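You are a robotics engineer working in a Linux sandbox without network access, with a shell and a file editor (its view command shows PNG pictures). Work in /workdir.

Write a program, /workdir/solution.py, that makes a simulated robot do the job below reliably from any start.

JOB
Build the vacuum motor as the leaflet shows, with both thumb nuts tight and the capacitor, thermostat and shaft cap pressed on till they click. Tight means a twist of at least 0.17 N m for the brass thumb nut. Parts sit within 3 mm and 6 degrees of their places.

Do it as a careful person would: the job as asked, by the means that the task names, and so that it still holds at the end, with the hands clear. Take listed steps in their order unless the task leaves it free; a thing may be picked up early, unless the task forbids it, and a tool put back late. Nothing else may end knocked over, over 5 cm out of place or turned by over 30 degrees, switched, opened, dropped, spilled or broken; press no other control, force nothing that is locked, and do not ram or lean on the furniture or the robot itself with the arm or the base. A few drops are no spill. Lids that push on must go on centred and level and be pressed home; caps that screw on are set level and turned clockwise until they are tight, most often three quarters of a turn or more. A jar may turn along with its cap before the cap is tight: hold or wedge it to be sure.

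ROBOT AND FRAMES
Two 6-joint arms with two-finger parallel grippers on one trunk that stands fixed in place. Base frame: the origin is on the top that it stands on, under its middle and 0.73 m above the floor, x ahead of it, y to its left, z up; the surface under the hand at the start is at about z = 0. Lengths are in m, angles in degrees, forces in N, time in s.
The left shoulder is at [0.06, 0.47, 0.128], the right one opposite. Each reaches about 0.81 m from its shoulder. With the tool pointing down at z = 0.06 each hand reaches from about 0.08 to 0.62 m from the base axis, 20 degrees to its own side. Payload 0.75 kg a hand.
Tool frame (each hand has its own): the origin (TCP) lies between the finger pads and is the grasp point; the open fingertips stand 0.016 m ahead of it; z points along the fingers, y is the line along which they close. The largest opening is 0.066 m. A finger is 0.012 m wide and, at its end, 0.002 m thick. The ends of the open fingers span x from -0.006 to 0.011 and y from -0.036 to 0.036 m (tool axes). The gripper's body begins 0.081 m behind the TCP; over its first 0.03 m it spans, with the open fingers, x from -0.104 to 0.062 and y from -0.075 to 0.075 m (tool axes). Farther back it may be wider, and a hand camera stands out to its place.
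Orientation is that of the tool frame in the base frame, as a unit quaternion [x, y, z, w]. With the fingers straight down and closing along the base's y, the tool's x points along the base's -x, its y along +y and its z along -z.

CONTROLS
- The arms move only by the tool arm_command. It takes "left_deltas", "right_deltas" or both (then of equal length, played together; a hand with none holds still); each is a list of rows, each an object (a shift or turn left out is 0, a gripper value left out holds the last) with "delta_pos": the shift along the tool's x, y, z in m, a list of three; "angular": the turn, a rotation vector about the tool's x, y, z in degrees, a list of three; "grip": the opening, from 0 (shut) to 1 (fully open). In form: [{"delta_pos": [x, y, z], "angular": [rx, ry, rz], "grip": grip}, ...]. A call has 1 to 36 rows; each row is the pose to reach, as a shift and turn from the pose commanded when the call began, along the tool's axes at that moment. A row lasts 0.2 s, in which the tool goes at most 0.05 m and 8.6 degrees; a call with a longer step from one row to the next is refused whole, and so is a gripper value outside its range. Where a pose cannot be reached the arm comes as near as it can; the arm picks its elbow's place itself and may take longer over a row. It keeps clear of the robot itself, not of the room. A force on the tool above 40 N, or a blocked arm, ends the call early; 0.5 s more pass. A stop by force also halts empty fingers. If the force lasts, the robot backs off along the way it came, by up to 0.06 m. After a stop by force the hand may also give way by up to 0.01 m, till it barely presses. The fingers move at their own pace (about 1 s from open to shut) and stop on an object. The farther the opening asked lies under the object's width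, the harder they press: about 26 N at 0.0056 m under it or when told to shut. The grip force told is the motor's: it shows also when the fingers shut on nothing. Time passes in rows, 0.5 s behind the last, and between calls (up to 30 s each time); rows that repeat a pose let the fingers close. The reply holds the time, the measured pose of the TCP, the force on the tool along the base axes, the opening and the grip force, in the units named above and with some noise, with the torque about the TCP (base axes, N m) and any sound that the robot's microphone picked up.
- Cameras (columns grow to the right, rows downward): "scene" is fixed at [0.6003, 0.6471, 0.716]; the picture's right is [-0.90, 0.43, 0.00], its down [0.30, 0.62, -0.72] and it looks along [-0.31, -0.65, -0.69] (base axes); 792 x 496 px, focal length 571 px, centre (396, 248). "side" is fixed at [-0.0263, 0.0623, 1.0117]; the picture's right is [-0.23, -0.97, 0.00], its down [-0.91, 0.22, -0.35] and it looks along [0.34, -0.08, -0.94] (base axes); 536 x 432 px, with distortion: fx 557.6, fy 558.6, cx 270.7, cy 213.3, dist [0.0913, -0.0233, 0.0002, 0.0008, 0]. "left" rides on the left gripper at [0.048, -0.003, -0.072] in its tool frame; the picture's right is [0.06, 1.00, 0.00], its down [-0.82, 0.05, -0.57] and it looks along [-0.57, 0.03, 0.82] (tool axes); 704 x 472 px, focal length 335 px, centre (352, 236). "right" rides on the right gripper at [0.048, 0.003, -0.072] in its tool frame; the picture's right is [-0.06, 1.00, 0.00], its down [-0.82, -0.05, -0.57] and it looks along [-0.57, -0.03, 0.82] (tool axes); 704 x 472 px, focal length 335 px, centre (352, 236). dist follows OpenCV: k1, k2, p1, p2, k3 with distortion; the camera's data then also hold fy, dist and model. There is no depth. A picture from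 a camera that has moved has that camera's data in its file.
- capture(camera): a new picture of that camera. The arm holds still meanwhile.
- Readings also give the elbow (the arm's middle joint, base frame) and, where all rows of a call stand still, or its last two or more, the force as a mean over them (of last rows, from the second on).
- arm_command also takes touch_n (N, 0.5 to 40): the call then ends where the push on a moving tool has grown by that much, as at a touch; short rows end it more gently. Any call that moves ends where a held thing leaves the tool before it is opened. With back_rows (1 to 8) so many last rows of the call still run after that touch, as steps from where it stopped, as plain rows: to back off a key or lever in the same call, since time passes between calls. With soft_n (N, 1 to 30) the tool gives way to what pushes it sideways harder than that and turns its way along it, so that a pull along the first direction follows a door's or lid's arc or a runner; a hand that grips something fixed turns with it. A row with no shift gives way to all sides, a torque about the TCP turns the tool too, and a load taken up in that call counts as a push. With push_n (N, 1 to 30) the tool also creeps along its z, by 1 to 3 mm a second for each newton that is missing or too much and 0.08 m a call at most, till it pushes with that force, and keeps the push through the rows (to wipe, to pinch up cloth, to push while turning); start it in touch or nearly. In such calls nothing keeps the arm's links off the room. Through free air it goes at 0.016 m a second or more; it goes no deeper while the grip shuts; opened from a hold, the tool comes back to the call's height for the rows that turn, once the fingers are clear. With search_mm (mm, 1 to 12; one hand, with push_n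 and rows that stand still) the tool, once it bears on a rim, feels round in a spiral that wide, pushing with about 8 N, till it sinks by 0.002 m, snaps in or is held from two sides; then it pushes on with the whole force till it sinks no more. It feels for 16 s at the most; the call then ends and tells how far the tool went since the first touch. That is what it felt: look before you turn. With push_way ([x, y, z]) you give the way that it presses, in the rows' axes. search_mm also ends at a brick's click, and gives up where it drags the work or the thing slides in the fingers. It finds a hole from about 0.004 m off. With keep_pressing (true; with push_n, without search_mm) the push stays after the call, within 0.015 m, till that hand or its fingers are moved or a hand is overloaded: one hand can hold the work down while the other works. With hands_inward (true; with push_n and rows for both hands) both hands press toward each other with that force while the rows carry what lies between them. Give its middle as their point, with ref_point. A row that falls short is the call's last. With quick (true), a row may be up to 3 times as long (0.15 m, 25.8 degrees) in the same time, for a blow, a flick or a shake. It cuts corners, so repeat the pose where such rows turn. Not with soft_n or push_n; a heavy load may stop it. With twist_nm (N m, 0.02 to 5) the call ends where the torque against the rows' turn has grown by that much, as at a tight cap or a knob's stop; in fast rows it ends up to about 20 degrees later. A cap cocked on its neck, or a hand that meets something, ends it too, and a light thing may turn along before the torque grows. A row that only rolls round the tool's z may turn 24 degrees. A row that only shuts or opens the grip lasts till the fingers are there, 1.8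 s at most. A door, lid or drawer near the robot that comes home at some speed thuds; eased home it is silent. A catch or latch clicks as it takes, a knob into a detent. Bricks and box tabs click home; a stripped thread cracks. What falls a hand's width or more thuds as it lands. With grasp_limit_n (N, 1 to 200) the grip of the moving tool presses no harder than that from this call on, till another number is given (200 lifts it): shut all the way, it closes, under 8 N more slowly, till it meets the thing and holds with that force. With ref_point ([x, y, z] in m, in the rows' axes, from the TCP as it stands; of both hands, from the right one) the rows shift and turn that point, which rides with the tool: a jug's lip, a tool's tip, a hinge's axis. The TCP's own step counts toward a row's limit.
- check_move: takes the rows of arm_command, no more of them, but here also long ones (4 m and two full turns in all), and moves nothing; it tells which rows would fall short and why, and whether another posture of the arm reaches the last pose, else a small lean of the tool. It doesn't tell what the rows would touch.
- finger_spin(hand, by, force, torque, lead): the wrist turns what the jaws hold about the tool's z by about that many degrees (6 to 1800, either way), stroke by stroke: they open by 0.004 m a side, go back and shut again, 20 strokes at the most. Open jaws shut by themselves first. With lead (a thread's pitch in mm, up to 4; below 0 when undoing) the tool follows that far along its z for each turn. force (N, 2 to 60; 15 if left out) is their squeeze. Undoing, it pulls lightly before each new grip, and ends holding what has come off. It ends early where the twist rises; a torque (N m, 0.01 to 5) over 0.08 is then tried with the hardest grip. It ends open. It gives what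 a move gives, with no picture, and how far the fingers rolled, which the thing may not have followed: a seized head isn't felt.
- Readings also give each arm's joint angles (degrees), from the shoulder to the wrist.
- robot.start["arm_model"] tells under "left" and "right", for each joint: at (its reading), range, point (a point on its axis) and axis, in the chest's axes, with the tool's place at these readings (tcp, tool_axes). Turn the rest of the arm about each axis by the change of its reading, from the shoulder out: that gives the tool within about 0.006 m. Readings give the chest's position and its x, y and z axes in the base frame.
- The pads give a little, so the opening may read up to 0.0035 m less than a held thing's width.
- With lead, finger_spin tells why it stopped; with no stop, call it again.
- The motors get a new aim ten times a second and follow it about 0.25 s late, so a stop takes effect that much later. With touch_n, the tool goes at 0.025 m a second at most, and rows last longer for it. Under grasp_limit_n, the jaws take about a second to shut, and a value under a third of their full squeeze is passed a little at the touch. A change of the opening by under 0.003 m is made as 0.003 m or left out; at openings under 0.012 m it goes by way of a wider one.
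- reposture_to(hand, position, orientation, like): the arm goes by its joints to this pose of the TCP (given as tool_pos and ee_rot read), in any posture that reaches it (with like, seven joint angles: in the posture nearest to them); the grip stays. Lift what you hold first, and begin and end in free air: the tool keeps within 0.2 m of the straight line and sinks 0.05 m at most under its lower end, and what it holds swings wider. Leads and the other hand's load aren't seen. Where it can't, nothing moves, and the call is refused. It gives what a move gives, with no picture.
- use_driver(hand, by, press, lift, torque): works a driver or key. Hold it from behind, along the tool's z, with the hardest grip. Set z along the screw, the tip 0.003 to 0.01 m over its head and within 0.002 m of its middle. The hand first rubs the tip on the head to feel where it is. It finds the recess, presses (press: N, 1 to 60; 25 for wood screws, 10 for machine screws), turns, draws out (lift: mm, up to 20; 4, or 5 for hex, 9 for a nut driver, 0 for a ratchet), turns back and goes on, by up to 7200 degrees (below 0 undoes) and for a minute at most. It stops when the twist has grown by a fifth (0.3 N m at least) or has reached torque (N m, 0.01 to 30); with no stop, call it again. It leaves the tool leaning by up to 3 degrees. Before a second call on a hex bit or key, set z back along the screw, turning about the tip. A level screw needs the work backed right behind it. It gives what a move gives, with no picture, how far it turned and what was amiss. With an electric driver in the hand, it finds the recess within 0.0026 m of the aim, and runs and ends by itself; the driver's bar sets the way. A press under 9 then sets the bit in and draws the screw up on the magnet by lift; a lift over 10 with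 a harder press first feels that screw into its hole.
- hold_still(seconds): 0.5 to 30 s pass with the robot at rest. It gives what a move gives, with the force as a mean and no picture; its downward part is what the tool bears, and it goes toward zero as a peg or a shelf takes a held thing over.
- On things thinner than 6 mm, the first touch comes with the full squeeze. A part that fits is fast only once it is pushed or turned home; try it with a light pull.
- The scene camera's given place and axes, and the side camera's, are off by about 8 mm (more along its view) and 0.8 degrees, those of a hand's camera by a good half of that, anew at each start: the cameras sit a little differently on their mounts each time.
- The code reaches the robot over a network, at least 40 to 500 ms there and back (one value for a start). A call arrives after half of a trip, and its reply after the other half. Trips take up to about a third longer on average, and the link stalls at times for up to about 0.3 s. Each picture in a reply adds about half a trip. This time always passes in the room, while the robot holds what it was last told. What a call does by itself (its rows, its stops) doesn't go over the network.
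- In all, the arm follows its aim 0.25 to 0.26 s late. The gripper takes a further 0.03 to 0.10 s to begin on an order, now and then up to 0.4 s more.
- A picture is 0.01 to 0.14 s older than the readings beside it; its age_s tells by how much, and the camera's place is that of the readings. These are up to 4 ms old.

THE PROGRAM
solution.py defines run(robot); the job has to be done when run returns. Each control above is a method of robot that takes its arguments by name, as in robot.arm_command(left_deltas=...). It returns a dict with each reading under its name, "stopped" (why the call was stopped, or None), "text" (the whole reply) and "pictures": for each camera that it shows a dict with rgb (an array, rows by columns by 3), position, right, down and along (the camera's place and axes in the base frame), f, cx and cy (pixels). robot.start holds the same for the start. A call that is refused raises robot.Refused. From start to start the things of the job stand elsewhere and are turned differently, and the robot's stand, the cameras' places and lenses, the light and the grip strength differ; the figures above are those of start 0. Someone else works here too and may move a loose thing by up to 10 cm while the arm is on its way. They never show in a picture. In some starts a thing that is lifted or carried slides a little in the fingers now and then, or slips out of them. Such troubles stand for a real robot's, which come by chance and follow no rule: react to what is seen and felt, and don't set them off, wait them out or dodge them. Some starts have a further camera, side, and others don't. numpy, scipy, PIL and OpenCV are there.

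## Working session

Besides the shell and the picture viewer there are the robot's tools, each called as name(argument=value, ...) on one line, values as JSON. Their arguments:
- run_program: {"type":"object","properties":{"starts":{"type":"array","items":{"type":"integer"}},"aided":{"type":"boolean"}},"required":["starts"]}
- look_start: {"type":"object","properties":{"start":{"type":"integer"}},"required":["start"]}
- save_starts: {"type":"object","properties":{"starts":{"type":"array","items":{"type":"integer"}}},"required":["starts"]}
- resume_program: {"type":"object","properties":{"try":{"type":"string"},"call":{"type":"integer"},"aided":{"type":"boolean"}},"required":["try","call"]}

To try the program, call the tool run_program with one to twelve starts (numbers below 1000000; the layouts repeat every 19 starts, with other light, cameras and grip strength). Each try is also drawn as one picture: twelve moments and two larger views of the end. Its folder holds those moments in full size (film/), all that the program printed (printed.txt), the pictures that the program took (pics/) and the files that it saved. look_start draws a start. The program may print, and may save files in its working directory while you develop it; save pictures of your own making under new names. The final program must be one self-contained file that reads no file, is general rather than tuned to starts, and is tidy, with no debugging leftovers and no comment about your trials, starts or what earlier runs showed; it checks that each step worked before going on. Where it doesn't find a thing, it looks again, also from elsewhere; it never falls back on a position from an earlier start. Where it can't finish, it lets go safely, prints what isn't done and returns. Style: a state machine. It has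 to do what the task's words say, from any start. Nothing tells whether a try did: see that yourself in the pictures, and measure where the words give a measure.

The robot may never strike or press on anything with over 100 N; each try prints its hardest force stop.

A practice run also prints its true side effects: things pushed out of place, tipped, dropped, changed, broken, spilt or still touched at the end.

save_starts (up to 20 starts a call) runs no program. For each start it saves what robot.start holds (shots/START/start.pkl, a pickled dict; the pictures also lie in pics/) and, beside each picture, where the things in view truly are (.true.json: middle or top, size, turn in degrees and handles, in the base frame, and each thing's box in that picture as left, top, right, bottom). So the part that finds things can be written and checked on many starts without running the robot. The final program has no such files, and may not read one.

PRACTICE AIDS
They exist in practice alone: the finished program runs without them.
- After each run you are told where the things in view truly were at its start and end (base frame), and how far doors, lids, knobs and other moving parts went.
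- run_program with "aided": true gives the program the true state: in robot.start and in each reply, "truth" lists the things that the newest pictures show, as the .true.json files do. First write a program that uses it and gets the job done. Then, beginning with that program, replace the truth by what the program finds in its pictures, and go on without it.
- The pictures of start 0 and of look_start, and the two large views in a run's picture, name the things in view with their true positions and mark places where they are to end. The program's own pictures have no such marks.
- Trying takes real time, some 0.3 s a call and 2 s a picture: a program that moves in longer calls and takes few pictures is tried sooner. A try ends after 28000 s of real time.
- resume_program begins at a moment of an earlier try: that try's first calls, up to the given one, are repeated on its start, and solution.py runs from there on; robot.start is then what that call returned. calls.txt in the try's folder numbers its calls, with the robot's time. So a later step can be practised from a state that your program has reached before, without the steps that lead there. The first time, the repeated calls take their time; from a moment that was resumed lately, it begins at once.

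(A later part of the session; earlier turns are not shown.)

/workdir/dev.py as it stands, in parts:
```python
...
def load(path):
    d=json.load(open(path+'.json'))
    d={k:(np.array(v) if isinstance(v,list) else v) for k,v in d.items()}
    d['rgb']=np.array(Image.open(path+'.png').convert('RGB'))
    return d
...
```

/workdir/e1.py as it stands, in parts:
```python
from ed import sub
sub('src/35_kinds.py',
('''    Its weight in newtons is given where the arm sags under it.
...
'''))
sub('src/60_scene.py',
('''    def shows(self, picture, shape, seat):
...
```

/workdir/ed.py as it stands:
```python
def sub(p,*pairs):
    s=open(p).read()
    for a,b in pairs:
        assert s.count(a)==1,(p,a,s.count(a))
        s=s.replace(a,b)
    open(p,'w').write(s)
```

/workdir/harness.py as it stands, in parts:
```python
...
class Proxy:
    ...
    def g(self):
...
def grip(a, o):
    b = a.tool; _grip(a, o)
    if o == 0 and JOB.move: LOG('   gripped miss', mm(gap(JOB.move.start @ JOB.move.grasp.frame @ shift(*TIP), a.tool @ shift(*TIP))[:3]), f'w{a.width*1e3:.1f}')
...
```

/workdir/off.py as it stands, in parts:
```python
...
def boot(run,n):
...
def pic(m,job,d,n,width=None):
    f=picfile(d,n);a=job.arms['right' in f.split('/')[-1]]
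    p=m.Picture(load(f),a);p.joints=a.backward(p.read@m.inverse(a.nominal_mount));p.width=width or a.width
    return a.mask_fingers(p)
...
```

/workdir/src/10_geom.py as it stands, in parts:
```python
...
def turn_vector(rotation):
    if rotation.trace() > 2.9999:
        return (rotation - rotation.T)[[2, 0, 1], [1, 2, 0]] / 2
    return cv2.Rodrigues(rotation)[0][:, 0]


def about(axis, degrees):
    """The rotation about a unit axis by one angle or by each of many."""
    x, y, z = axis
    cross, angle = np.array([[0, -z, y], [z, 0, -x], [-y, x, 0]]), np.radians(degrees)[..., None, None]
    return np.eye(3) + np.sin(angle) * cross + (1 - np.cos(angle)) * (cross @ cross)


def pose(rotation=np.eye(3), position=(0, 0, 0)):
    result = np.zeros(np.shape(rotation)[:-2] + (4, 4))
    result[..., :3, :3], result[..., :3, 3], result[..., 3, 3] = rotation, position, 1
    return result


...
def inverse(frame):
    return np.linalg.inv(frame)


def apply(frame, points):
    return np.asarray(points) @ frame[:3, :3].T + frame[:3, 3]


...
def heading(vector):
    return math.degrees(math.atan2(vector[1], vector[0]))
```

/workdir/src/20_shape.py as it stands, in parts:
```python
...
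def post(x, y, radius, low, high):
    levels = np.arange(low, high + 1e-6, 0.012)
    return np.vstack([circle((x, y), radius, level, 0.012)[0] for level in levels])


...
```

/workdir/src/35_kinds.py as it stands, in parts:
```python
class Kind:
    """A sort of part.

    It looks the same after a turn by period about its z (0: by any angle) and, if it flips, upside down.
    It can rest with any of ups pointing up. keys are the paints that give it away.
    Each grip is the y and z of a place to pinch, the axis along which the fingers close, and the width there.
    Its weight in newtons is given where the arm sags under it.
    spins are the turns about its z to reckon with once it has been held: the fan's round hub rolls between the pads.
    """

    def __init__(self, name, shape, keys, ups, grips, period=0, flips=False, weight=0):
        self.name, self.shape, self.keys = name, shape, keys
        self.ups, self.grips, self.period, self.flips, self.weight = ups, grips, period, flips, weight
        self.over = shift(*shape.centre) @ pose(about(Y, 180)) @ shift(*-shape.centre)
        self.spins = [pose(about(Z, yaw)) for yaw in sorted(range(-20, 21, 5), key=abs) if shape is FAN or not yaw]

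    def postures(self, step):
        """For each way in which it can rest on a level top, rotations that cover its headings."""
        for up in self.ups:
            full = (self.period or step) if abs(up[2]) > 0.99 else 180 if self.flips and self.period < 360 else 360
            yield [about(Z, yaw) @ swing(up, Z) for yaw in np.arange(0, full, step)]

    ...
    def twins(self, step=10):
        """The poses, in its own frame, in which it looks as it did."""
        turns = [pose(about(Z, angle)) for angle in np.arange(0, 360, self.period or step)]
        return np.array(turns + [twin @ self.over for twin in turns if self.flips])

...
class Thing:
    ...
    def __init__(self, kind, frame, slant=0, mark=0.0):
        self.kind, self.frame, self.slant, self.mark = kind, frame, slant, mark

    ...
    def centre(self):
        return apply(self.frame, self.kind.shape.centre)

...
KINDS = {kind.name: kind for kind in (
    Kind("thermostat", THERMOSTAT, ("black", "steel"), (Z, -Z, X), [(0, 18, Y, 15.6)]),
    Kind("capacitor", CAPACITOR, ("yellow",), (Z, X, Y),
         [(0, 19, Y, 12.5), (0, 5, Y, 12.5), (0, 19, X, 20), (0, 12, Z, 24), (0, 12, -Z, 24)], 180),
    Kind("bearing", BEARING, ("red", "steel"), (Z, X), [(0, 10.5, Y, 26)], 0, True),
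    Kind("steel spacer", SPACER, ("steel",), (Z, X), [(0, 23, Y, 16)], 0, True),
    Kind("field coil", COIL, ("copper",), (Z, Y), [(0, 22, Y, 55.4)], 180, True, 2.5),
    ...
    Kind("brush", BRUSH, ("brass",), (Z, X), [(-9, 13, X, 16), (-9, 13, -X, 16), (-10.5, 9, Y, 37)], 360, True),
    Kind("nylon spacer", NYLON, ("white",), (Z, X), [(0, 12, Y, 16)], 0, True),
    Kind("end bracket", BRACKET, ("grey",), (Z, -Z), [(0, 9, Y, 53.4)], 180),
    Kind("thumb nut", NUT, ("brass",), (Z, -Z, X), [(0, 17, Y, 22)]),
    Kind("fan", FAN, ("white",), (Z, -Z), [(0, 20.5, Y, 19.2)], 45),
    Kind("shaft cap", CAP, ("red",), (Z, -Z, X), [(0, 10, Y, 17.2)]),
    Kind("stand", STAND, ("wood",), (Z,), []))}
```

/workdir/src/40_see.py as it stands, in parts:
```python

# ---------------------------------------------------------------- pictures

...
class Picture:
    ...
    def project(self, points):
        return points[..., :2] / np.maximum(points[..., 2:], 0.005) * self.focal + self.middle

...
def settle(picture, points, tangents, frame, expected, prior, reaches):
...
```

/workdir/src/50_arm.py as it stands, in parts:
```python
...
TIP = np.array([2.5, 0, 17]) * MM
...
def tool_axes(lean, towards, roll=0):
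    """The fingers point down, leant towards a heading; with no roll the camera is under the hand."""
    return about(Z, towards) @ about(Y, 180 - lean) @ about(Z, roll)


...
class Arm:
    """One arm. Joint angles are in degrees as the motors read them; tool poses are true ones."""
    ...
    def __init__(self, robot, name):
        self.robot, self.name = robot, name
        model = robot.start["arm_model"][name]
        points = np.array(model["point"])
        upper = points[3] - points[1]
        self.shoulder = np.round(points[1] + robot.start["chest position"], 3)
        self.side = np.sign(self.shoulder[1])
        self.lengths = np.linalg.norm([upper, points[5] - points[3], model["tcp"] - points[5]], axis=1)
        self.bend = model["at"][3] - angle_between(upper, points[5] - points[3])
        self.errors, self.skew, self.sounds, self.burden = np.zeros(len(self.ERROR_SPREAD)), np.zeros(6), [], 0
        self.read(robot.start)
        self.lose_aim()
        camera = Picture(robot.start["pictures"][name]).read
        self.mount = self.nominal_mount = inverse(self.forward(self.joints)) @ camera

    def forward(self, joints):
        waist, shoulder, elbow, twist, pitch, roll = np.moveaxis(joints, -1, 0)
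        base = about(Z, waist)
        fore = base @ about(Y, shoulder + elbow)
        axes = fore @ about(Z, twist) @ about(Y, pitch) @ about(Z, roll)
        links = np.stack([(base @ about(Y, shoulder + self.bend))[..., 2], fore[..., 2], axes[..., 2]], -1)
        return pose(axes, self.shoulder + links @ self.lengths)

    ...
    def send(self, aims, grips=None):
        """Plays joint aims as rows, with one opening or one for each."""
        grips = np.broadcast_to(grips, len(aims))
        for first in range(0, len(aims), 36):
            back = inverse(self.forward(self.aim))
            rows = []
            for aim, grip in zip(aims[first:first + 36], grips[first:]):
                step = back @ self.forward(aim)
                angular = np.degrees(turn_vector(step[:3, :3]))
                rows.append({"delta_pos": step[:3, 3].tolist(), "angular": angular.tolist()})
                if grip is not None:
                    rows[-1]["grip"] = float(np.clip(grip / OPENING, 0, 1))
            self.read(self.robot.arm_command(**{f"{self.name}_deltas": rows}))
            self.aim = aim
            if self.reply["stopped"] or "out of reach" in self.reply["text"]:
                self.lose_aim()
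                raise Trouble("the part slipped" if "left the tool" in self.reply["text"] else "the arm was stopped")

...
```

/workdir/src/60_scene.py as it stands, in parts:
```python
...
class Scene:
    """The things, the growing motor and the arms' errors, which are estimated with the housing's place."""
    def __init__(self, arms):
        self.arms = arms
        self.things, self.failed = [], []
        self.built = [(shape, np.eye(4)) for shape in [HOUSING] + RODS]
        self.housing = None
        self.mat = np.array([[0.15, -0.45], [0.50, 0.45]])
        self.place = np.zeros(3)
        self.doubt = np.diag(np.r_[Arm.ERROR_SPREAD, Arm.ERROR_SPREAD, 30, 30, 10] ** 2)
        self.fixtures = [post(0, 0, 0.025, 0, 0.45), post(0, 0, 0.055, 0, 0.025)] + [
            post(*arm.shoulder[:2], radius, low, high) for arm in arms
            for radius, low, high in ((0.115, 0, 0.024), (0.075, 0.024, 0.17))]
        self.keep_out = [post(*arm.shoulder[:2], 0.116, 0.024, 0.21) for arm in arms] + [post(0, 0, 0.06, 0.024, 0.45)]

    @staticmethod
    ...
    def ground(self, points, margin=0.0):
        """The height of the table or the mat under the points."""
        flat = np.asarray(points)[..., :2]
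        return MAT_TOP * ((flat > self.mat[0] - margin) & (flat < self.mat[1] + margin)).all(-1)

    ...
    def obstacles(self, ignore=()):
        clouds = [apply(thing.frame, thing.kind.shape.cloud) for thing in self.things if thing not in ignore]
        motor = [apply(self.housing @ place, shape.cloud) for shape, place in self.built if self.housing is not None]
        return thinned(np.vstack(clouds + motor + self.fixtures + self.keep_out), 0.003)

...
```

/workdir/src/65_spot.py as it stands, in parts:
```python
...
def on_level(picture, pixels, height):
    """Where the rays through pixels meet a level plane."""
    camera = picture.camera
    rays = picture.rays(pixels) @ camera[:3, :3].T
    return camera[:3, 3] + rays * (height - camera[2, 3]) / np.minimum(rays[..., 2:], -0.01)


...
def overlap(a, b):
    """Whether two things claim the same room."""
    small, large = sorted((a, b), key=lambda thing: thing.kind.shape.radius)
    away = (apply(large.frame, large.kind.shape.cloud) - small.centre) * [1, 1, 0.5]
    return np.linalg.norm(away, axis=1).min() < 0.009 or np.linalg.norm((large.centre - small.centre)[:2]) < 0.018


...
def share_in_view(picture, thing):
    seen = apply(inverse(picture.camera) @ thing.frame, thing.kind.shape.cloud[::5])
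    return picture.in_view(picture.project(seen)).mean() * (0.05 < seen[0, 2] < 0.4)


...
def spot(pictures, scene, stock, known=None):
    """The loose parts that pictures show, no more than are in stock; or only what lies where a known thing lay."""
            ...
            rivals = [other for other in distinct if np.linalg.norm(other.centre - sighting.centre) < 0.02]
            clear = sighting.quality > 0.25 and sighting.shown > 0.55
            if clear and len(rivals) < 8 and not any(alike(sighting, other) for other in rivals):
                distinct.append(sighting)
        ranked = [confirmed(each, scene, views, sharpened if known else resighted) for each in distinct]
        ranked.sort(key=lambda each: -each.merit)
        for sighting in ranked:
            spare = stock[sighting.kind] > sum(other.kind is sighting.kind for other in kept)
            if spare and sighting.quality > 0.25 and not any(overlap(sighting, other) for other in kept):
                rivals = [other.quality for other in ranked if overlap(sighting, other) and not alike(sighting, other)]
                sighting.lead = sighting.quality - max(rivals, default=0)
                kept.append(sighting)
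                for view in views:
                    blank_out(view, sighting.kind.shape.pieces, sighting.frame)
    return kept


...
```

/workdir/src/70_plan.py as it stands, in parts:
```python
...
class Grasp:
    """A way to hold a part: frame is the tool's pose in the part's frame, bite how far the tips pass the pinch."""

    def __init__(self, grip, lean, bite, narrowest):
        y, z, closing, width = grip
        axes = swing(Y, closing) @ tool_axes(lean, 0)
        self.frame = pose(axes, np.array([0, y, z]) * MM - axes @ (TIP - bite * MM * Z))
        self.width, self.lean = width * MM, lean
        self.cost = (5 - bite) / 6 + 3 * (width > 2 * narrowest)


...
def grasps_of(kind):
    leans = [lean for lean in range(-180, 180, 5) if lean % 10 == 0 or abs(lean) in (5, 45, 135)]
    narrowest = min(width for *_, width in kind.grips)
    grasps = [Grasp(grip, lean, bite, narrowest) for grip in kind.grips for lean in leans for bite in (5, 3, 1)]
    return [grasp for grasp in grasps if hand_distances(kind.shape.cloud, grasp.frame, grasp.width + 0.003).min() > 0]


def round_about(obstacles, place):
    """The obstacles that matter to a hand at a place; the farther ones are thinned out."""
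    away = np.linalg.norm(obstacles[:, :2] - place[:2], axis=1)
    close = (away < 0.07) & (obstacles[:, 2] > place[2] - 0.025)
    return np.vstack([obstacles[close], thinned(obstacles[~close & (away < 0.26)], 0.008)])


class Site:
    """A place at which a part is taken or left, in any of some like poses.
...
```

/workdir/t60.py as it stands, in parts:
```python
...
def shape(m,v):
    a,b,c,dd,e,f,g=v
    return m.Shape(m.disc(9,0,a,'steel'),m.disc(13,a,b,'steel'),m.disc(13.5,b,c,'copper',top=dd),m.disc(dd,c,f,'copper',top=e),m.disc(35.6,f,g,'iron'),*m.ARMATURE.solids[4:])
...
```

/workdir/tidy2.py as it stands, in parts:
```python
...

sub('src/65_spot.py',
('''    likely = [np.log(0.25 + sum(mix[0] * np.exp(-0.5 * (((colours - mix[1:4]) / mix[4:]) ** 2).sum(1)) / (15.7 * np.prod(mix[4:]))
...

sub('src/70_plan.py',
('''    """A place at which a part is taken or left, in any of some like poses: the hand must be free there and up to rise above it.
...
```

View /workdir/v/a.png

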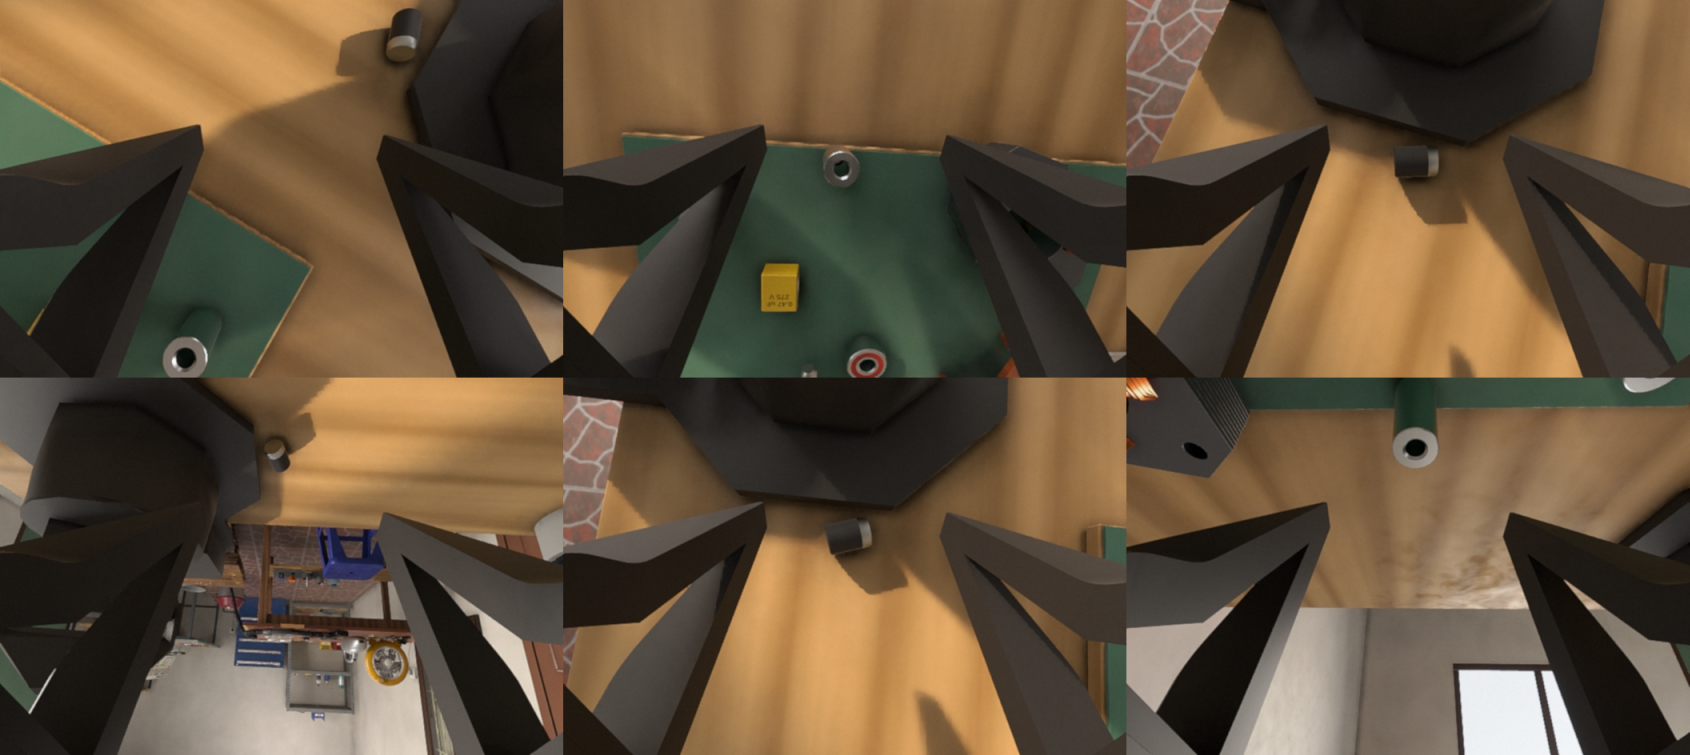

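```bash
cd /workdir && grep -n "def post" -A12 src/20_shape.py; grep -n "def in_view" -A10 src/40_see.py; cat build.sh
cat > probe.py <<'E'

def run(robot):
    for name in ('left','right'):
      try: arm = Arm(robot, name)
      except Exception as e:
        import pickle; robot.start['arm_model']=pickle.load(open('/workdir/shots/0/start.pkl','rb'))['arm_model']
        robot.start['pictures']={n:robot.capture(camera=n)['pictures'][n] for n in ('left','right')}; arm = Arm(robot, name)
      for az in (-112, -90, -67.5, -45, -22.5, 0):
        for lean, roll in ((15,0),(30, 0), (45, 0), (55,0), (45, 180)) if name=='left' else ((45,0),):
            az_ = az*arm.side; out = about(Z, az_)[:, 0]; axes = tool_axes(-lean, az_, 160 if roll else 0)
            def tool(r, z=0.005): return pose(axes, arm.shoulder * [1, 1, 0] + out * r + Z * z - axes @ TIP)
            here = arm.forward(arm.joints)
            tools = [tool(0.2, 0.2), tool(0.2, 0.005)] + [tool(r) for r in np.arange(0.17, 0.094, -0.0025)]
            rows = []
            for t in tools:
                s = inverse(here) @ t; rows.append({'delta_pos': s[:3, 3].tolist(), 'angular': np.degrees(turn_vector(s[:3, :3])).tolist(), 'grip': 0.55})
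            try:
                r = robot.check_move(**{name + '_deltas': rows}); txt = r['text']
                k = re.findall(r"row (\d+)[^;]*body", txt)
                print(name, az, lean, roll, 'first', [170 - 2.5 * (int(x) - 3) for x in k[:1]], txt[:230].replace('\n',' ') if az==-90 else '')
            except robot.Refused as e: print(az, lean, roll, 'refused', str(e)[:100])
E
ls shots | head -3; ./build.sh probe.py
```

```text
82:def post(x, y, radius, low, high):
83-    levels = np.arange(low, high + 1e-6, 0.012)
84-    return np.vstack([circle((x, y), radius, level, 0.012)[0] for level in levels])
85-
86-
87-def disc(diameter, low, high, paint, side=None, bore=0, at=(0, 0), top=None):
88-    holes = [(*at, bore / 2)] if bore else []
89-    return Solid(low, high, paint, side, radius=diameter / 2, at=at, holes=holes, taper=top and top / 2)
90-
91-
92-def block(xs, ys, low, high, paint):
93-    return Solid(low, high, paint, outline=[(xs[0], ys[0]), (xs[1], ys[0]), (xs[1], ys[1]), (xs[0], ys[1])])
94-
54:    def in_view(self, pixels):
55-        size = np.array(self.free.shape[::-1])
56-        inside = ((pixels > 3) & (pixels < size - 4)).all(-1)
57-        return inside & (self.sample(self.free, pixels, cv2.INTER_NEAREST) > 0)
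58-
59-    def across(self, points, tangents):
60-        """Unit normals, in the picture, of edges through the points."""
61-        along = unit(self.project(points + 0.1 * MM * tangents) - self.project(points))
62-        return np.stack([-along[..., 1], along[..., 0]], -1)
63-
64-    def contrast(self, pixels, normals):
#!/bin/bash
# build.sh [extra files]: concatenates src and extras into solution.py
cd /workdir; cat src/*.py "$@" > solution.py; python3 -m py_compile solution.py && wc -l solution.py
0
1
10
2574 solution.py
```

resume_program(try="049_start93", call=1)

```text
start 93: the program ran to its end; ended at 7 s after 38 calls; force stops 0; side effects: none; picture: runs/050_start93/film.png
truly, at the start (base frame, m): motor housing middle [0.32, -0.01, 0.092], turned -90.0 degrees; ball bearing middle [0.354, 0.232, 0.018], turned -73.0 degrees; ball bearing middle [0.208, 0.012, 0.013], turned 95.0 degrees; long steel spacer middle [0.327, 0.363, 0.028], turned 124.0 degrees; short nylon spacer middle [0.237, -0.222, 0.022], turned 1.0 degrees; long steel spacer middle [0.265, 0.337, 0.028], turned -148.0 degrees; short nylon spacer middle [0.202, -0.116, 0.01], turned 32.0 degrees; field coil middle [0.429, 0.335, 0.03], turned -53.0 degrees; armature middle [0.324, 0.159, 0.031], turned -175.0 degrees; brush plate middle [0.46, 0.205, 0.029], turned -90.0 degrees; carbon brush middle [0.51, -0.201, 0.021], turned -174.0 degrees; carbon brush middle [0.453, -0.07, 0.021], turned 173.0 degrees; end bracket middle [0.456, 0.035, 0.019], turned -107.0 degrees; cooling fan middle [0.322, -0.386, 0.024], turned -178.0 degrees; brass thumb nut middle [0.269, -0.186, 0.023], turned -107.0 degrees; brass thumb nut middle [0.377, -0.243, 0.023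], turned 133.0 degrees
truly, at the end (base frame, m): motor housing middle [0.32, -0.01, 0.092], turned -90.0 degrees; ball bearing middle [0.354, 0.232, 0.018], turned -73.0 degrees; ball bearing middle [0.208, 0.012, 0.013], turned 95.0 degrees; long steel spacer middle [0.327, 0.363, 0.028], turned 124.0 degrees; short nylon spacer middle [0.237, -0.222, 0.022], turned 1.0 degrees; long steel spacer middle [0.265, 0.337, 0.028], turned -148.0 degrees; short nylon spacer middle [0.202, -0.116, 0.01], turned 32.0 degrees; field coil middle [0.429, 0.335, 0.03], turned -53.0 degrees; armature middle [0.324, 0.159, 0.031], turned -175.0 degrees; brush plate middle [0.46, 0.205, 0.029], turned -90.0 degrees; carbon brush middle [0.51, -0.201, 0.021], turned -174.0 degrees; carbon brush middle [0.453, -0.07, 0.021], turned 173.0 degrees; end bracket middle [0.456, 0.035, 0.019], turned -107.0 degrees; cooling fan middle [0.322, -0.386, 0.024], turned -178.0 degrees; brass thumb nut middle [0.269, -0.186, 0.023], turned -107.0 degrees; brass thumb nut middle [0.377, -0.243, 0.023], turned 133.0 degrees
left -112 15 0 first [105.0] 
left -112 30 0 first [97.5] 
left -112 45 0 first [] 
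left -112 55 0 first [] 
left -112 45 180 first [] 
left -90 15 0 first [107.5] left hand would fall short: row 28, 29, 30, 31, 32, 33 (row 28: the arm would meet the robot's body; short by 0.005 m and 0.0 degrees; no clear posture reaches the last pose from here)
left -90 30 0 first [97.5] left hand would fall short: row 32, 33 (row 32: the arm would meet the robot's body; short by 0.004 m and 0.0 degrees; no clear posture reaches the last pose from here)
left -90 45 0 first [] every row is in reach
left -90 55 0 first [] every row is in reach
left -90 45 180 first [] left hand would fall short: row 1, 2, 3, 4, 5, 6, 7, 8, 9, 10, 11, 12, 13, 14, 15, 16, 17, 18, 19, 20, 21, 22, 23, 24, 25, 26, 27, 28, 29, 30, 31, 32, 33 (row 1: joint 6 at its end (1 is at the shoulder); short by 0.052 m and 20.0
left -67.5 15 0 first [107.5] 
left -67.5 30 0 first [97.5] 
left -67.5 45 0 first [] 
left -67.5 55 0 first [] 
left -67.5 45 180 first [] 
left -45 15 0 first [110.0] 
left -45 30 0 first [100.0] 
left -45 45 0 first [] 
left -45 55 0 first [] 
left -45 45 180 first [] 
left -22.5 15 0 first [107.5] 
left -22.5 30 0 first [100.0] 
left -22.5 45 0 first [] 
left -22.5 55 0 first [] 
left -22.5 45 180 first [] 
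left 0 15 0 first [110.0] 
left 0 30 0 first [100.0] 
left 0 45 0 first [] 
left 0 55 0 first [] 
left 0 45 180 first [110.0] 
right -112 45 0 first [] 
right -90 45 0 first [] every row is in reach
right -67.5 45 0 first [] 
right -45 45 0 first [] 
right -22.5 45 0 first [95.0] 
right 0 45 0 first []
```

```bash
cd /workdir && cat > t95.py <<'E'
from off import *
m,job,d=boot('049_start93',171)
ims=[]
for n in (59,164,167,169):
    p=pic(m,job,d,n,.066);im=cv2.resize(p.rgb,None,fx=2,fy=2,interpolation=cv2.INTER_CUBIC);im=np.clip(im.astype(float)**.7*5.2,0,255).astype(np.uint8)
    for z,c in ((0,(0,255,255)),(.012,(255,255,0)),(.02,(255,0,255))):
        P=np.array([[.06+.115*np.cos(a),.47+.115*np.sin(a),z] for a in np.radians(np.arange(-180,46,45))])
        uv=p.project(m.apply(m.inverse(p.camera),P))*2
        cv2.polylines(im,[np.round(uv).astype(np.int32)],False,c,1,cv2.LINE_AA)
    ims.append({59:im[:500,700:],164:im[:500,350:1058],167:im[:500,100:808],169:im[:500,350:1058]}[n])
cv2.imwrite('v/a.png',np.vstack([np.hstack(ims[:2]),np.hstack(ims[2:])])[...,::-1])
E
python3 t95.py
```

```text
(no output)
```

View /workdir/v/a.png

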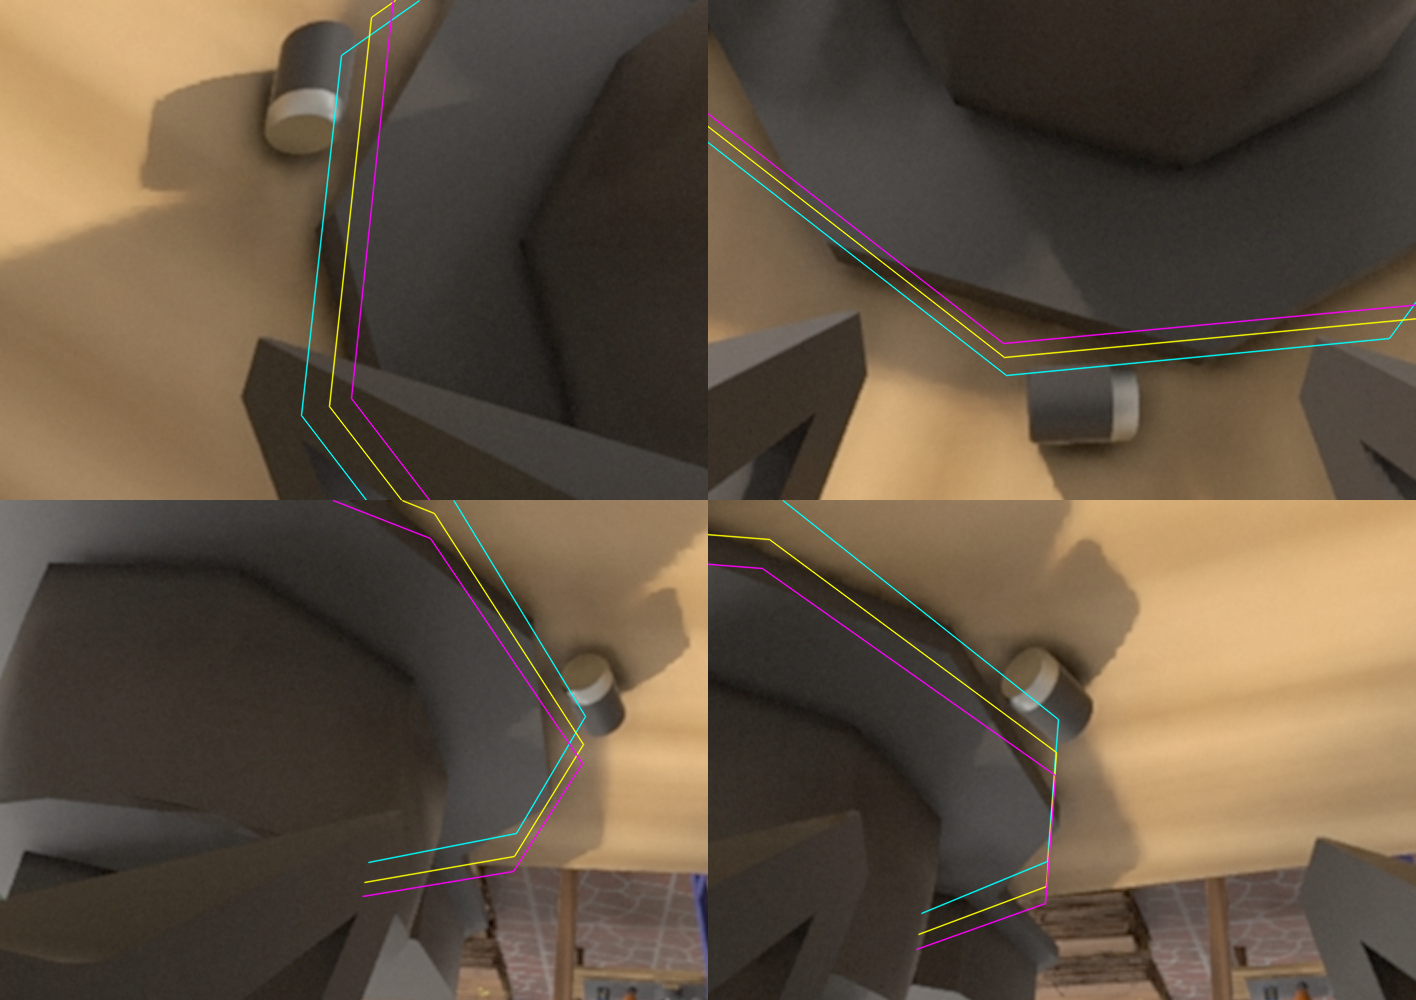

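```bash
cd /workdir && cat > t96.py <<'E'
from off import *
m,job,d=boot('049_start93',171)
p=pic(m,job,d,164,.066)
for uv in ((238.5,128),(432,184)):
    P=m.on_level(p,np.array(uv,float),0)[:2]-[.06,.47];print(np.linalg.norm(P),m.heading(np.r_[P,0]))
ims=[]
for s in (73,88,92,93,94,95,96,97,98,99,100,101):
    im=cv2.imread(f'runs/049_start{s}/film.png')[600:1000,0:300];ims.append(im[130:330])
cv2.imwrite('v/a.png',np.clip(np.vstack([np.hstack(ims[i:i+4]) for i in (0,4,8)]).astype(float)**.7*5.2,0,255).astype(np.uint8))
E
python3 t96.py
```

```text
0.10881390353737748 -114.01570568854297
0.10948223978946331 -65.26930770073436
```

View /workdir/v/a.png

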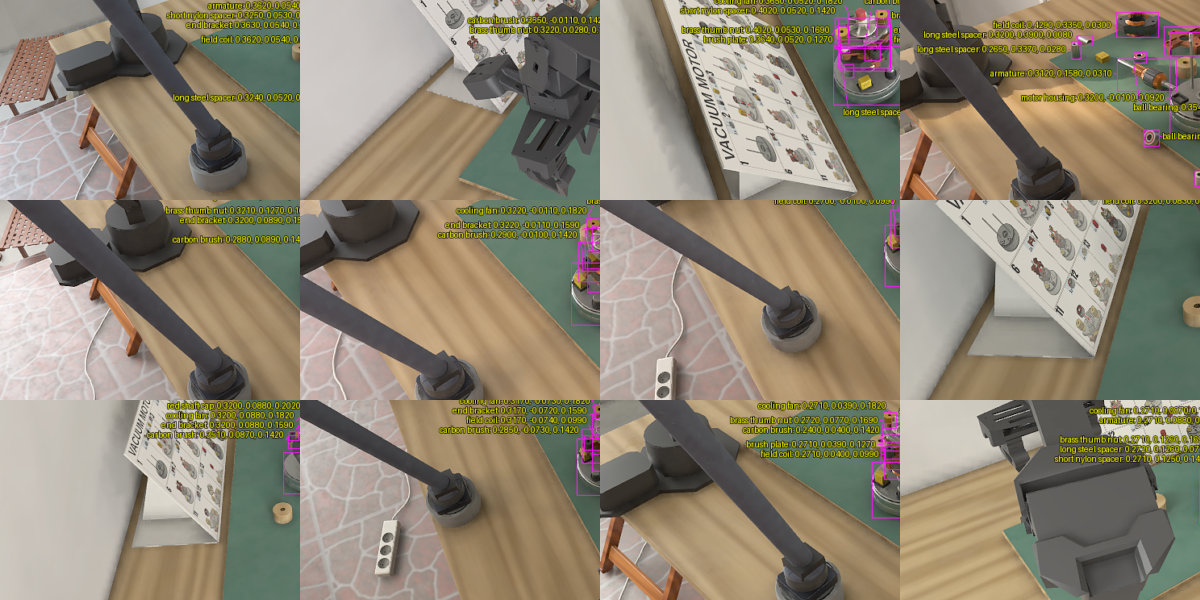

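```bash
cd /workdir && cp -r src src_bak_050 && sed -n 70,90p src/20_shape.py && cat > e2.py <<'E'
from ed import sub
sub('src/20_shape.py',
('''def disc(diameter''','''def octagon(x, y, radius, levels):
    rim = about(Z, np.arange(22.5, 400, 45))[:, :, 0] * radius
    return np.vstack([np.vstack(np.linspace(rim[:-1], rim[1:], 16)) + (x, y, level) for level in levels])


def disc(diameter'''))
sub('src/60_scene.py',
('''        self.fixtures = [post(0, 0, 0.025, 0, 0.45), post(0, 0, 0.055, 0, 0.025)] + [
            post(*arm.shoulder[:2], radius, low, high) for arm in arms
            for radius, low, high in ((0.115, 0, 0.024), (0.075, 0.024, 0.17))]
''','''        self.fixtures = [post(0, 0, 0.025, 0, 0.45), post(0, 0, 0.055, 0, 0.025)]
        for x, y, _ in (arm.shoulder for arm in arms):
            foot = np.vstack([octagon(x, y, 0.112, (0.002, 0.01)), octagon(x, y, 0.075, [0.035])])
            self.fixtures += [foot, post(x, y, 0.075, 0.024, 0.17)]
'''))
sub('src/35_kinds.py',
('''    Its weight in newtons''','''    A round part that lies in a corner can also be pinched from end to end, given its length.
    Its weight in newtons'''),
('''period=0, flips=False, weight=0):
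        self.name, self.shape, self.keys = name, shape, keys
''','''period=0, flips=False, weight=0, length=0):
        self.name, self.shape, self.keys, self.length = name, shape, keys, length
'''),
('[(0, 18, Y, 15.6)]),','[(0, 18, Y, 15.6)], length=22),'),
('[(0, 10.5, Y, 26)], 0, True),','[(0, 10.5, Y, 26)], 0, True, length=11.8),'),
('[(0, 23, Y, 16)], 0, True),','[(0, 23, Y, 16)], 0, True, length=32),'),
('[(0, 12, Y, 16)], 0, True),','[(0, 12, Y, 16)], 0, True, length=18.6),'),
('[(0, 17, Y, 22)]),','[(0, 17, Y, 22)], length=22),'),
('[(0, 10, Y, 17.2)]),','[(0, 10, Y, 17.2)], length=14.6),'))
sub('src/70_plan.py',
('''    def __init__(self, grip, lean, bite, narrowest):''','''    def __init__(self, grip, lean, bite, dislike):'''),
('''        self.cost = (5 - bite) / 6 + 3 * (width > 2 * narrowest)''','''        self.cost = (5 - bite) / 6 + dislike'''),
('''    narrowest = min(width for *_, width in kind.grips)
    grasps = [Grasp(grip, lean, bite, narrowest) for grip in kind.grips for lean in leans for bite in (5, 3, 1)]
''','''    narrowest = min(width for *_, width in kind.grips)
    ways = [(grip, lean, 3 * (grip[3] > 2 * narrowest)) for grip in kind.grips for lean in leans]
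    ways += [((0, kind.length / 2, closing, kind.length), 0, 2) for closing in (Z, -Z) if kind.length]
    grasps = [Grasp(grip, lean, bite, dislike) for grip, lean, dislike in ways for bite in (5, 3, 1)]
'''))
sub('src/65_spot.py',
('''            if spare and sighting.quality > 0.25 and not any(overlap(sighting, other) for other in kept):
''','''            unexplained = share_in_view(sighting.view, sighting) > 0.4 or not kept
            if spare and unexplained and sighting.quality > 0.25 and not any(overlap(sighting, one) for one in kept):
'''))
E
python3 e2.py; ./build.sh; awk 'length>120' src/*.py
cat > t97.py <<'E'
"search results with shares: t97.py run:snap:first:last ..."
from off import *
import time
for spec in sys.argv[1:]:
    run,n,a,b=spec.split(':');m,job,d=boot(run,int(n));m.LOG=lambda *a:None
    caps=[int(l.split()[0]) for l in open(d+'/calls.txt') if 'capture' in l]
    P=[pic(m,job,d,k,.066) for k in caps if int(a)<k<=int(b)]
    old=list(job.scene.things);sc=m.Scene(job.arms);job.scene.fixtures=sc.fixtures
    rec={};_s=m.share_in_view
    def siv(p,t):
        v=_s(p,t)
        if getattr(t,'view',None) is p: rec[id(t)]=(t,v)
        return v
    m.share_in_view=siv
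    stock={k:sum(s.kind is k for s in job.todo) if k.grips else 1 for k in m.KINDS.values()}
    new=m.spot(P,job.scene,stock)
    f=lambda t:f'{t.kind.name[:7]}{np.round(t.centre*1e3).astype(int).tolist()}'
    same=lambda t,L:any(u.kind is t.kind and np.linalg.norm(u.centre-t.centre)<.008 for u in L)
    print(spec,len(P),len(old),len(new),'gone',[f(t) for t in old if not same(t,new)],'new',[f(t)+f'q{t.quality:.2f}' for t in new if not same(t,old)],'least',[(f(t),round(rec[id(t)][1],2)) for t in sorted(new,key=lambda t:rec[id(t)][1])[:2]],flush=True)
E
grep SEARCH runs/049_start93/log.txt | cut -d' ' -f1 | tr '\n' ' '
```

```text
def spread(length, step):
    count = max(1, round(length / step))
    return (np.arange(count) + 0.5) / count


def circle(centre, radius, height, step):
    angles = 2 * np.pi * spread(max(2 * np.pi * radius, 14 * step), step)
    normals = np.c_[np.cos(angles), np.sin(angles), 0 * angles]
    return normals * radius + [*centre, height], normals


def post(x, y, radius, low, high):
    levels = np.arange(low, high + 1e-6, 0.012)
    return np.vstack([circle((x, y), radius, level, 0.012)[0] for level in levels])


def disc(diameter, low, high, paint, side=None, bore=0, at=(0, 0), top=None):
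    holes = [(*at, bore / 2)] if bore else []
    return Solid(low, high, paint, side, radius=diameter / 2, at=at, holes=holes, taper=top and top / 2)

2563 solution.py
63 119 174 229 276 329 374 468 515 
```

```bash
cd /workdir && export OMP_NUM_THREADS=1; printf '%s\n' 049_start93:100:63:100 049_start93:265:229:265 049_start93:555:515:555 049_start93:159:119:159 049_start93:367:329:367 049_start93:504:468:504 049_start93:214:174:214 049_start93:318:276:318 | timeout 570 xargs -P2 -n1 python3 t97.py
```

```text
049_start93:100:63:100 17 19 19 gone ['thermos[330, 381, 13]'] new ['thermos[78, 350, 8]q0.95'] least [('brush p[461, 207, 29]', np.float64(0.83)), ('brush[520, -193, 9]', np.float64(0.83))]
049_start93:265:229:265 17 19 19 gone ['thermos[332, 383, 13]'] new ['thermos[78, 351, 8]q0.99'] least [('thermos[78, 351, 8]', np.float64(0.62)), ('brush[521, -197, 8]', np.float64(0.92))]
049_start93:159:119:159 19 19 19 gone [] new [] least [('brush[518, -199, 9]', np.float64(0.8)), ('thermos[77, 350, 8]', np.float64(0.98))]
049_start93:555:515:555 19 19 19 gone ['thermos[327, 385, 14]'] new ['thermos[78, 350, 8]q0.76'] least [('thermos[78, 350, 8]', np.float64(0.93)), ('field c[429, 337, 30]', np.float64(0.93))]
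049_start93:504:468:504 17 19 19 gone [] new [] least [('brush[519, -199, 9]', np.float64(0.92)), ('thermos[78, 351, 7]', np.float64(0.99))]
049_start93:367:329:367 18 19 19 gone [] new [] least [('brush[519, -200, 9]', np.float64(0.95)), ('thermos[78, 350, 8]', np.float64(0.99))]
049_start93:214:174:214 19 19 19 gone [] new [] least [('thermos[78, 351, 8]', np.float64(0.81)), ('brush[511, -200, 21]', np.float64(0.95))]
049_start93:318:276:318 20 19 19 gone [] new [] least [('brush[511, -200, 21]', np.float64(0.92)), ('thermos[77, 351, 8]', np.float64(0.94))]
```

```bash
cd /workdir && cat > t98.py <<'E'
"share of cornered poses with no grasp; mode base|edge|near"
from off import *
import time,collections
from scipy.spatial import cKDTree
run=sys.argv[1];mode=sys.argv[2];N=int(sys.argv[3])
d=sorted(glob.glob(f'runs/{run}*'))[0]
n=sorted(int(f.split('/')[-1][:-4]) for f in glob.glob(d+'/snap/*.pkl'))[1]
m,job,d=boot(run,n);sc=job.scene;rng=np.random.default_rng(1);sc.fixtures=m.Scene(job.arms).fixtures
things=[t for t in sc.things if t.kind.grips and t.kind.shape.radius<.035];res=collections.defaultdict(lambda:[0,0,0]);done=0;t0=time.time()
while done<N and time.time()-t0<200:
    t=things[rng.integers(len(things))];k=t.kind
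    obs=sc.obstacles([t]);ups=[u for u in k.postures(10) if u[0][2,2]>-.5];g=ups[rng.integers(len(ups))];R=g[rng.integers(len(g))]
    if mode=='base':
        s=rng.choice([-1,1]);a=np.radians(rng.uniform(-100,0))*s;p=np.array([.06,.47*s])+rng.uniform(.112,.15)*np.array([np.cos(a),np.sin(a)])
    else:
        r=0.1*np.sqrt(rng.random());a=rng.random()*6.283;p=t.centre[:2]+r*np.array([np.cos(a),np.sin(a)])
    cloud=(k.shape.cloud-k.shape.centre)@R.T;cloud+=[*p,sc.ground(p)-cloud[:,2].min()]
    if np.ptp(sc.ground(cloud[cloud[:,2]<cloud[:,2].min()+0.012],0.001))>0: continue
    low=obs[obs[:,2]<.02] if mode=='base' else obs
    near=cKDTree(low[:,:2]).query(cloud[::4,:2])[0].min()
    e=abs(np.minimum(cloud[:,:2]-sc.mat[0],sc.mat[1]-cloud[:,:2]).min(1)).min()
    if near<0.003 or cloud[:,0].max()>sc.mat[1,0] or cloud[:,0].min()<0: continue
    if mode=='edge' and (e>.008 or sc.ground(p)>0) or mode=='near' and near>.012: continue
    done+=1
    F=m.pose(R,cloud[0]-R@k.shape.cloud[0]);S=m.Site(sc,k,F@k.twins(),m.round_about(obs,F[:3,3]));ok=0
    for c in sorted(range(len(S.costs)),key=lambda c:S.costs[c]+100*(k.length>0 and S.choices[c][1].cost>=2)):
        if not np.isfinite(S.costs[c]): continue
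        S.settle(c)
        if np.isfinite(S.costs[c]): ok=2 if k.length>0 and S.choices[c][1].cost>=2 else 1;break
    res[k.name,'up' if R[2,2]>.9 else 'side'][ok]+=1
    if not ok and mode=='base': print(k.name,R[2].round(0),'r',round(1e3*min(np.linalg.norm(p-a.shoulder[:2]) for a in job.arms)),'gap',round(near*1e3),end='; ')
print('\n',mode,done,'none/plain/ends',sorted(res.items()))
E
export OMP_NUM_THREADS=1; (python3 t98.py 049_start93 base 250 > o1.txt 2>&1 &  (python3 t98.py 049_start93 edge 150; python3 t98.py 049_start93 near 150) > o2.txt 2>&1; wait); cat o1.txt o2.txt | cut -c1-2500
```

```text
brush [1. 0. 0.] r 143 gap 19; brush [-0.  0.  1.] r 133 gap 12; brush [1. 0. 0.] r 126 gap 5; capacitor [-0.  0.  1.] r 124 gap 8; thumb nut [1. 0. 0.] r 132 gap 9; brush [1. 0. 0.] r 140 gap 19; thermostat [1. 0. 0.] r 116 gap 5; brush [1. 0. 0.] r 136 gap 18; thumb nut [1. 0. 0.] r 132 gap 11; brush [-0.  0.  1.] r 129 gap 14; thumb nut [1. 0. 0.] r 122 gap 4; brush [1. 0. 0.] r 137 gap 13; brush [1. 0. 0.] r 122 gap 5; brush [1. 0. 0.] r 133 gap 8; thumb nut [1. 0. 0.] r 123 gap 4; brush [1. 0. 0.] r 131 gap 9; thumb nut [1. 0. 0.] r 119 gap 3; steel spacer [1. 0. 0.] r 120 gap 4; capacitor [0. 1. 0.] r 123 gap 3; capacitor [0. 1. 0.] r 124 gap 5; brush [1. 0. 0.] r 129 gap 11; thermostat [1. 0. 0.] r 130 gap 8; brush [-0.  0.  1.] r 125 gap 5; thermostat [-0.  0.  1.] r 116 gap 5; brush [1. 0. 0.] r 126 gap 6; brush [1. 0. 0.] r 130 gap 11; shaft cap [1. 0. 0.] r 126 gap 10; brush [-0.  0.  1.] r 121 gap 4; brush [-0.  0.  1.] r 133 gap 14; brush [-0.  0.  1.] r 121 gap 4; brush [1. 0. 0.] r 146 gap 25; nylon spacer [1. 0. 0.] r 117 gap 4; 
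 base 250 none/plain/ends [(('bearing', 'side'), [0, 21, 2]), (('bearing', 'up'), [0, 16, 0]), (('brush', 'side'), [12, 5, 0]), (('brush', 'up'), [6, 12, 0]), (('capacitor', 'side'), [2, 8, 0]), (('capacitor', 'up'), [1, 5, 0]), (('fan', 'up'), [0, 9, 0]), (('nylon spacer', 'side'), [1, 15, 3]), (('nylon spacer', 'up'), [0, 15, 0]), (('shaft cap', 'side'), [1, 6, 1]), (('shaft cap', 'up'), [0, 6, 0]), (('steel spacer', 'side'), [1, 14, 4]), (('steel spacer', 'up'), [0, 22, 0]), (('thermostat', 'side'), [2, 9, 0]), (('thermostat', 'up'), [1, 11, 0]), (('thumb nut', 'side'), [5, 9, 2]), (('thumb nut', 'up'), [0, 23, 0])]

 edge 150 none/plain/ends [(('bearing', 'side'), [0, 5, 0]), (('bearing', 'up'), [0, 9, 0]), (('capacitor', 'side'), [0, 1, 0]), (('capacitor', 'up'), [0, 3, 0]), (('fan', 'up'), [0, 19, 0]), (('nylon spacer', 'side'), [0, 18, 0]), (('nylon spacer', 'up'), [0, 23, 0]), (('shaft cap', 'side'), [0, 4, 0]), (('shaft cap', 'up'), [0, 3, 0]), (('steel spacer', 'side'), [0, 22, 0]), (('steel spacer', 'up'), [0, 16, 0]), (('thermostat', 'side'), [0, 7, 0]), (('thermostat', 'up'), [0, 10, 0]), (('thumb nut', 'side'), [0, 2, 0]), (('thumb nut', 'up'), [0, 8, 0])]

 near 150 none/plain/ends [(('bearing', 'side'), [0, 16, 0]), (('bearing', 'up'), [0, 9, 0]), (('brush', 'side'), [2, 2, 0]), (('brush', 'up'), [0, 2, 0]), (('capacitor', 'side'), [0, 12, 0]), (('capacitor', 'up'), [0, 3, 0]), (('fan', 'up'), [0, 4, 0]), (('nylon spacer', 'side'), [0, 8, 2]), (('nylon spacer', 'up'), [0, 15, 0]), (('shaft cap', 'side'), [0, 8, 0]), (('shaft cap', 'up'), [0, 6, 0]), (('steel spacer', 'side'), [0, 15, 2]), (('steel spacer', 'up'), [0, 19, 0]), (('thermostat', 'side'), [0, 5, 5]), (('thermostat', 'up'), [2, 2, 0]), (('thumb nut', 'side'), [0, 3, 0]), (('thumb nut', 'up'), [0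, 8, 0])]
```

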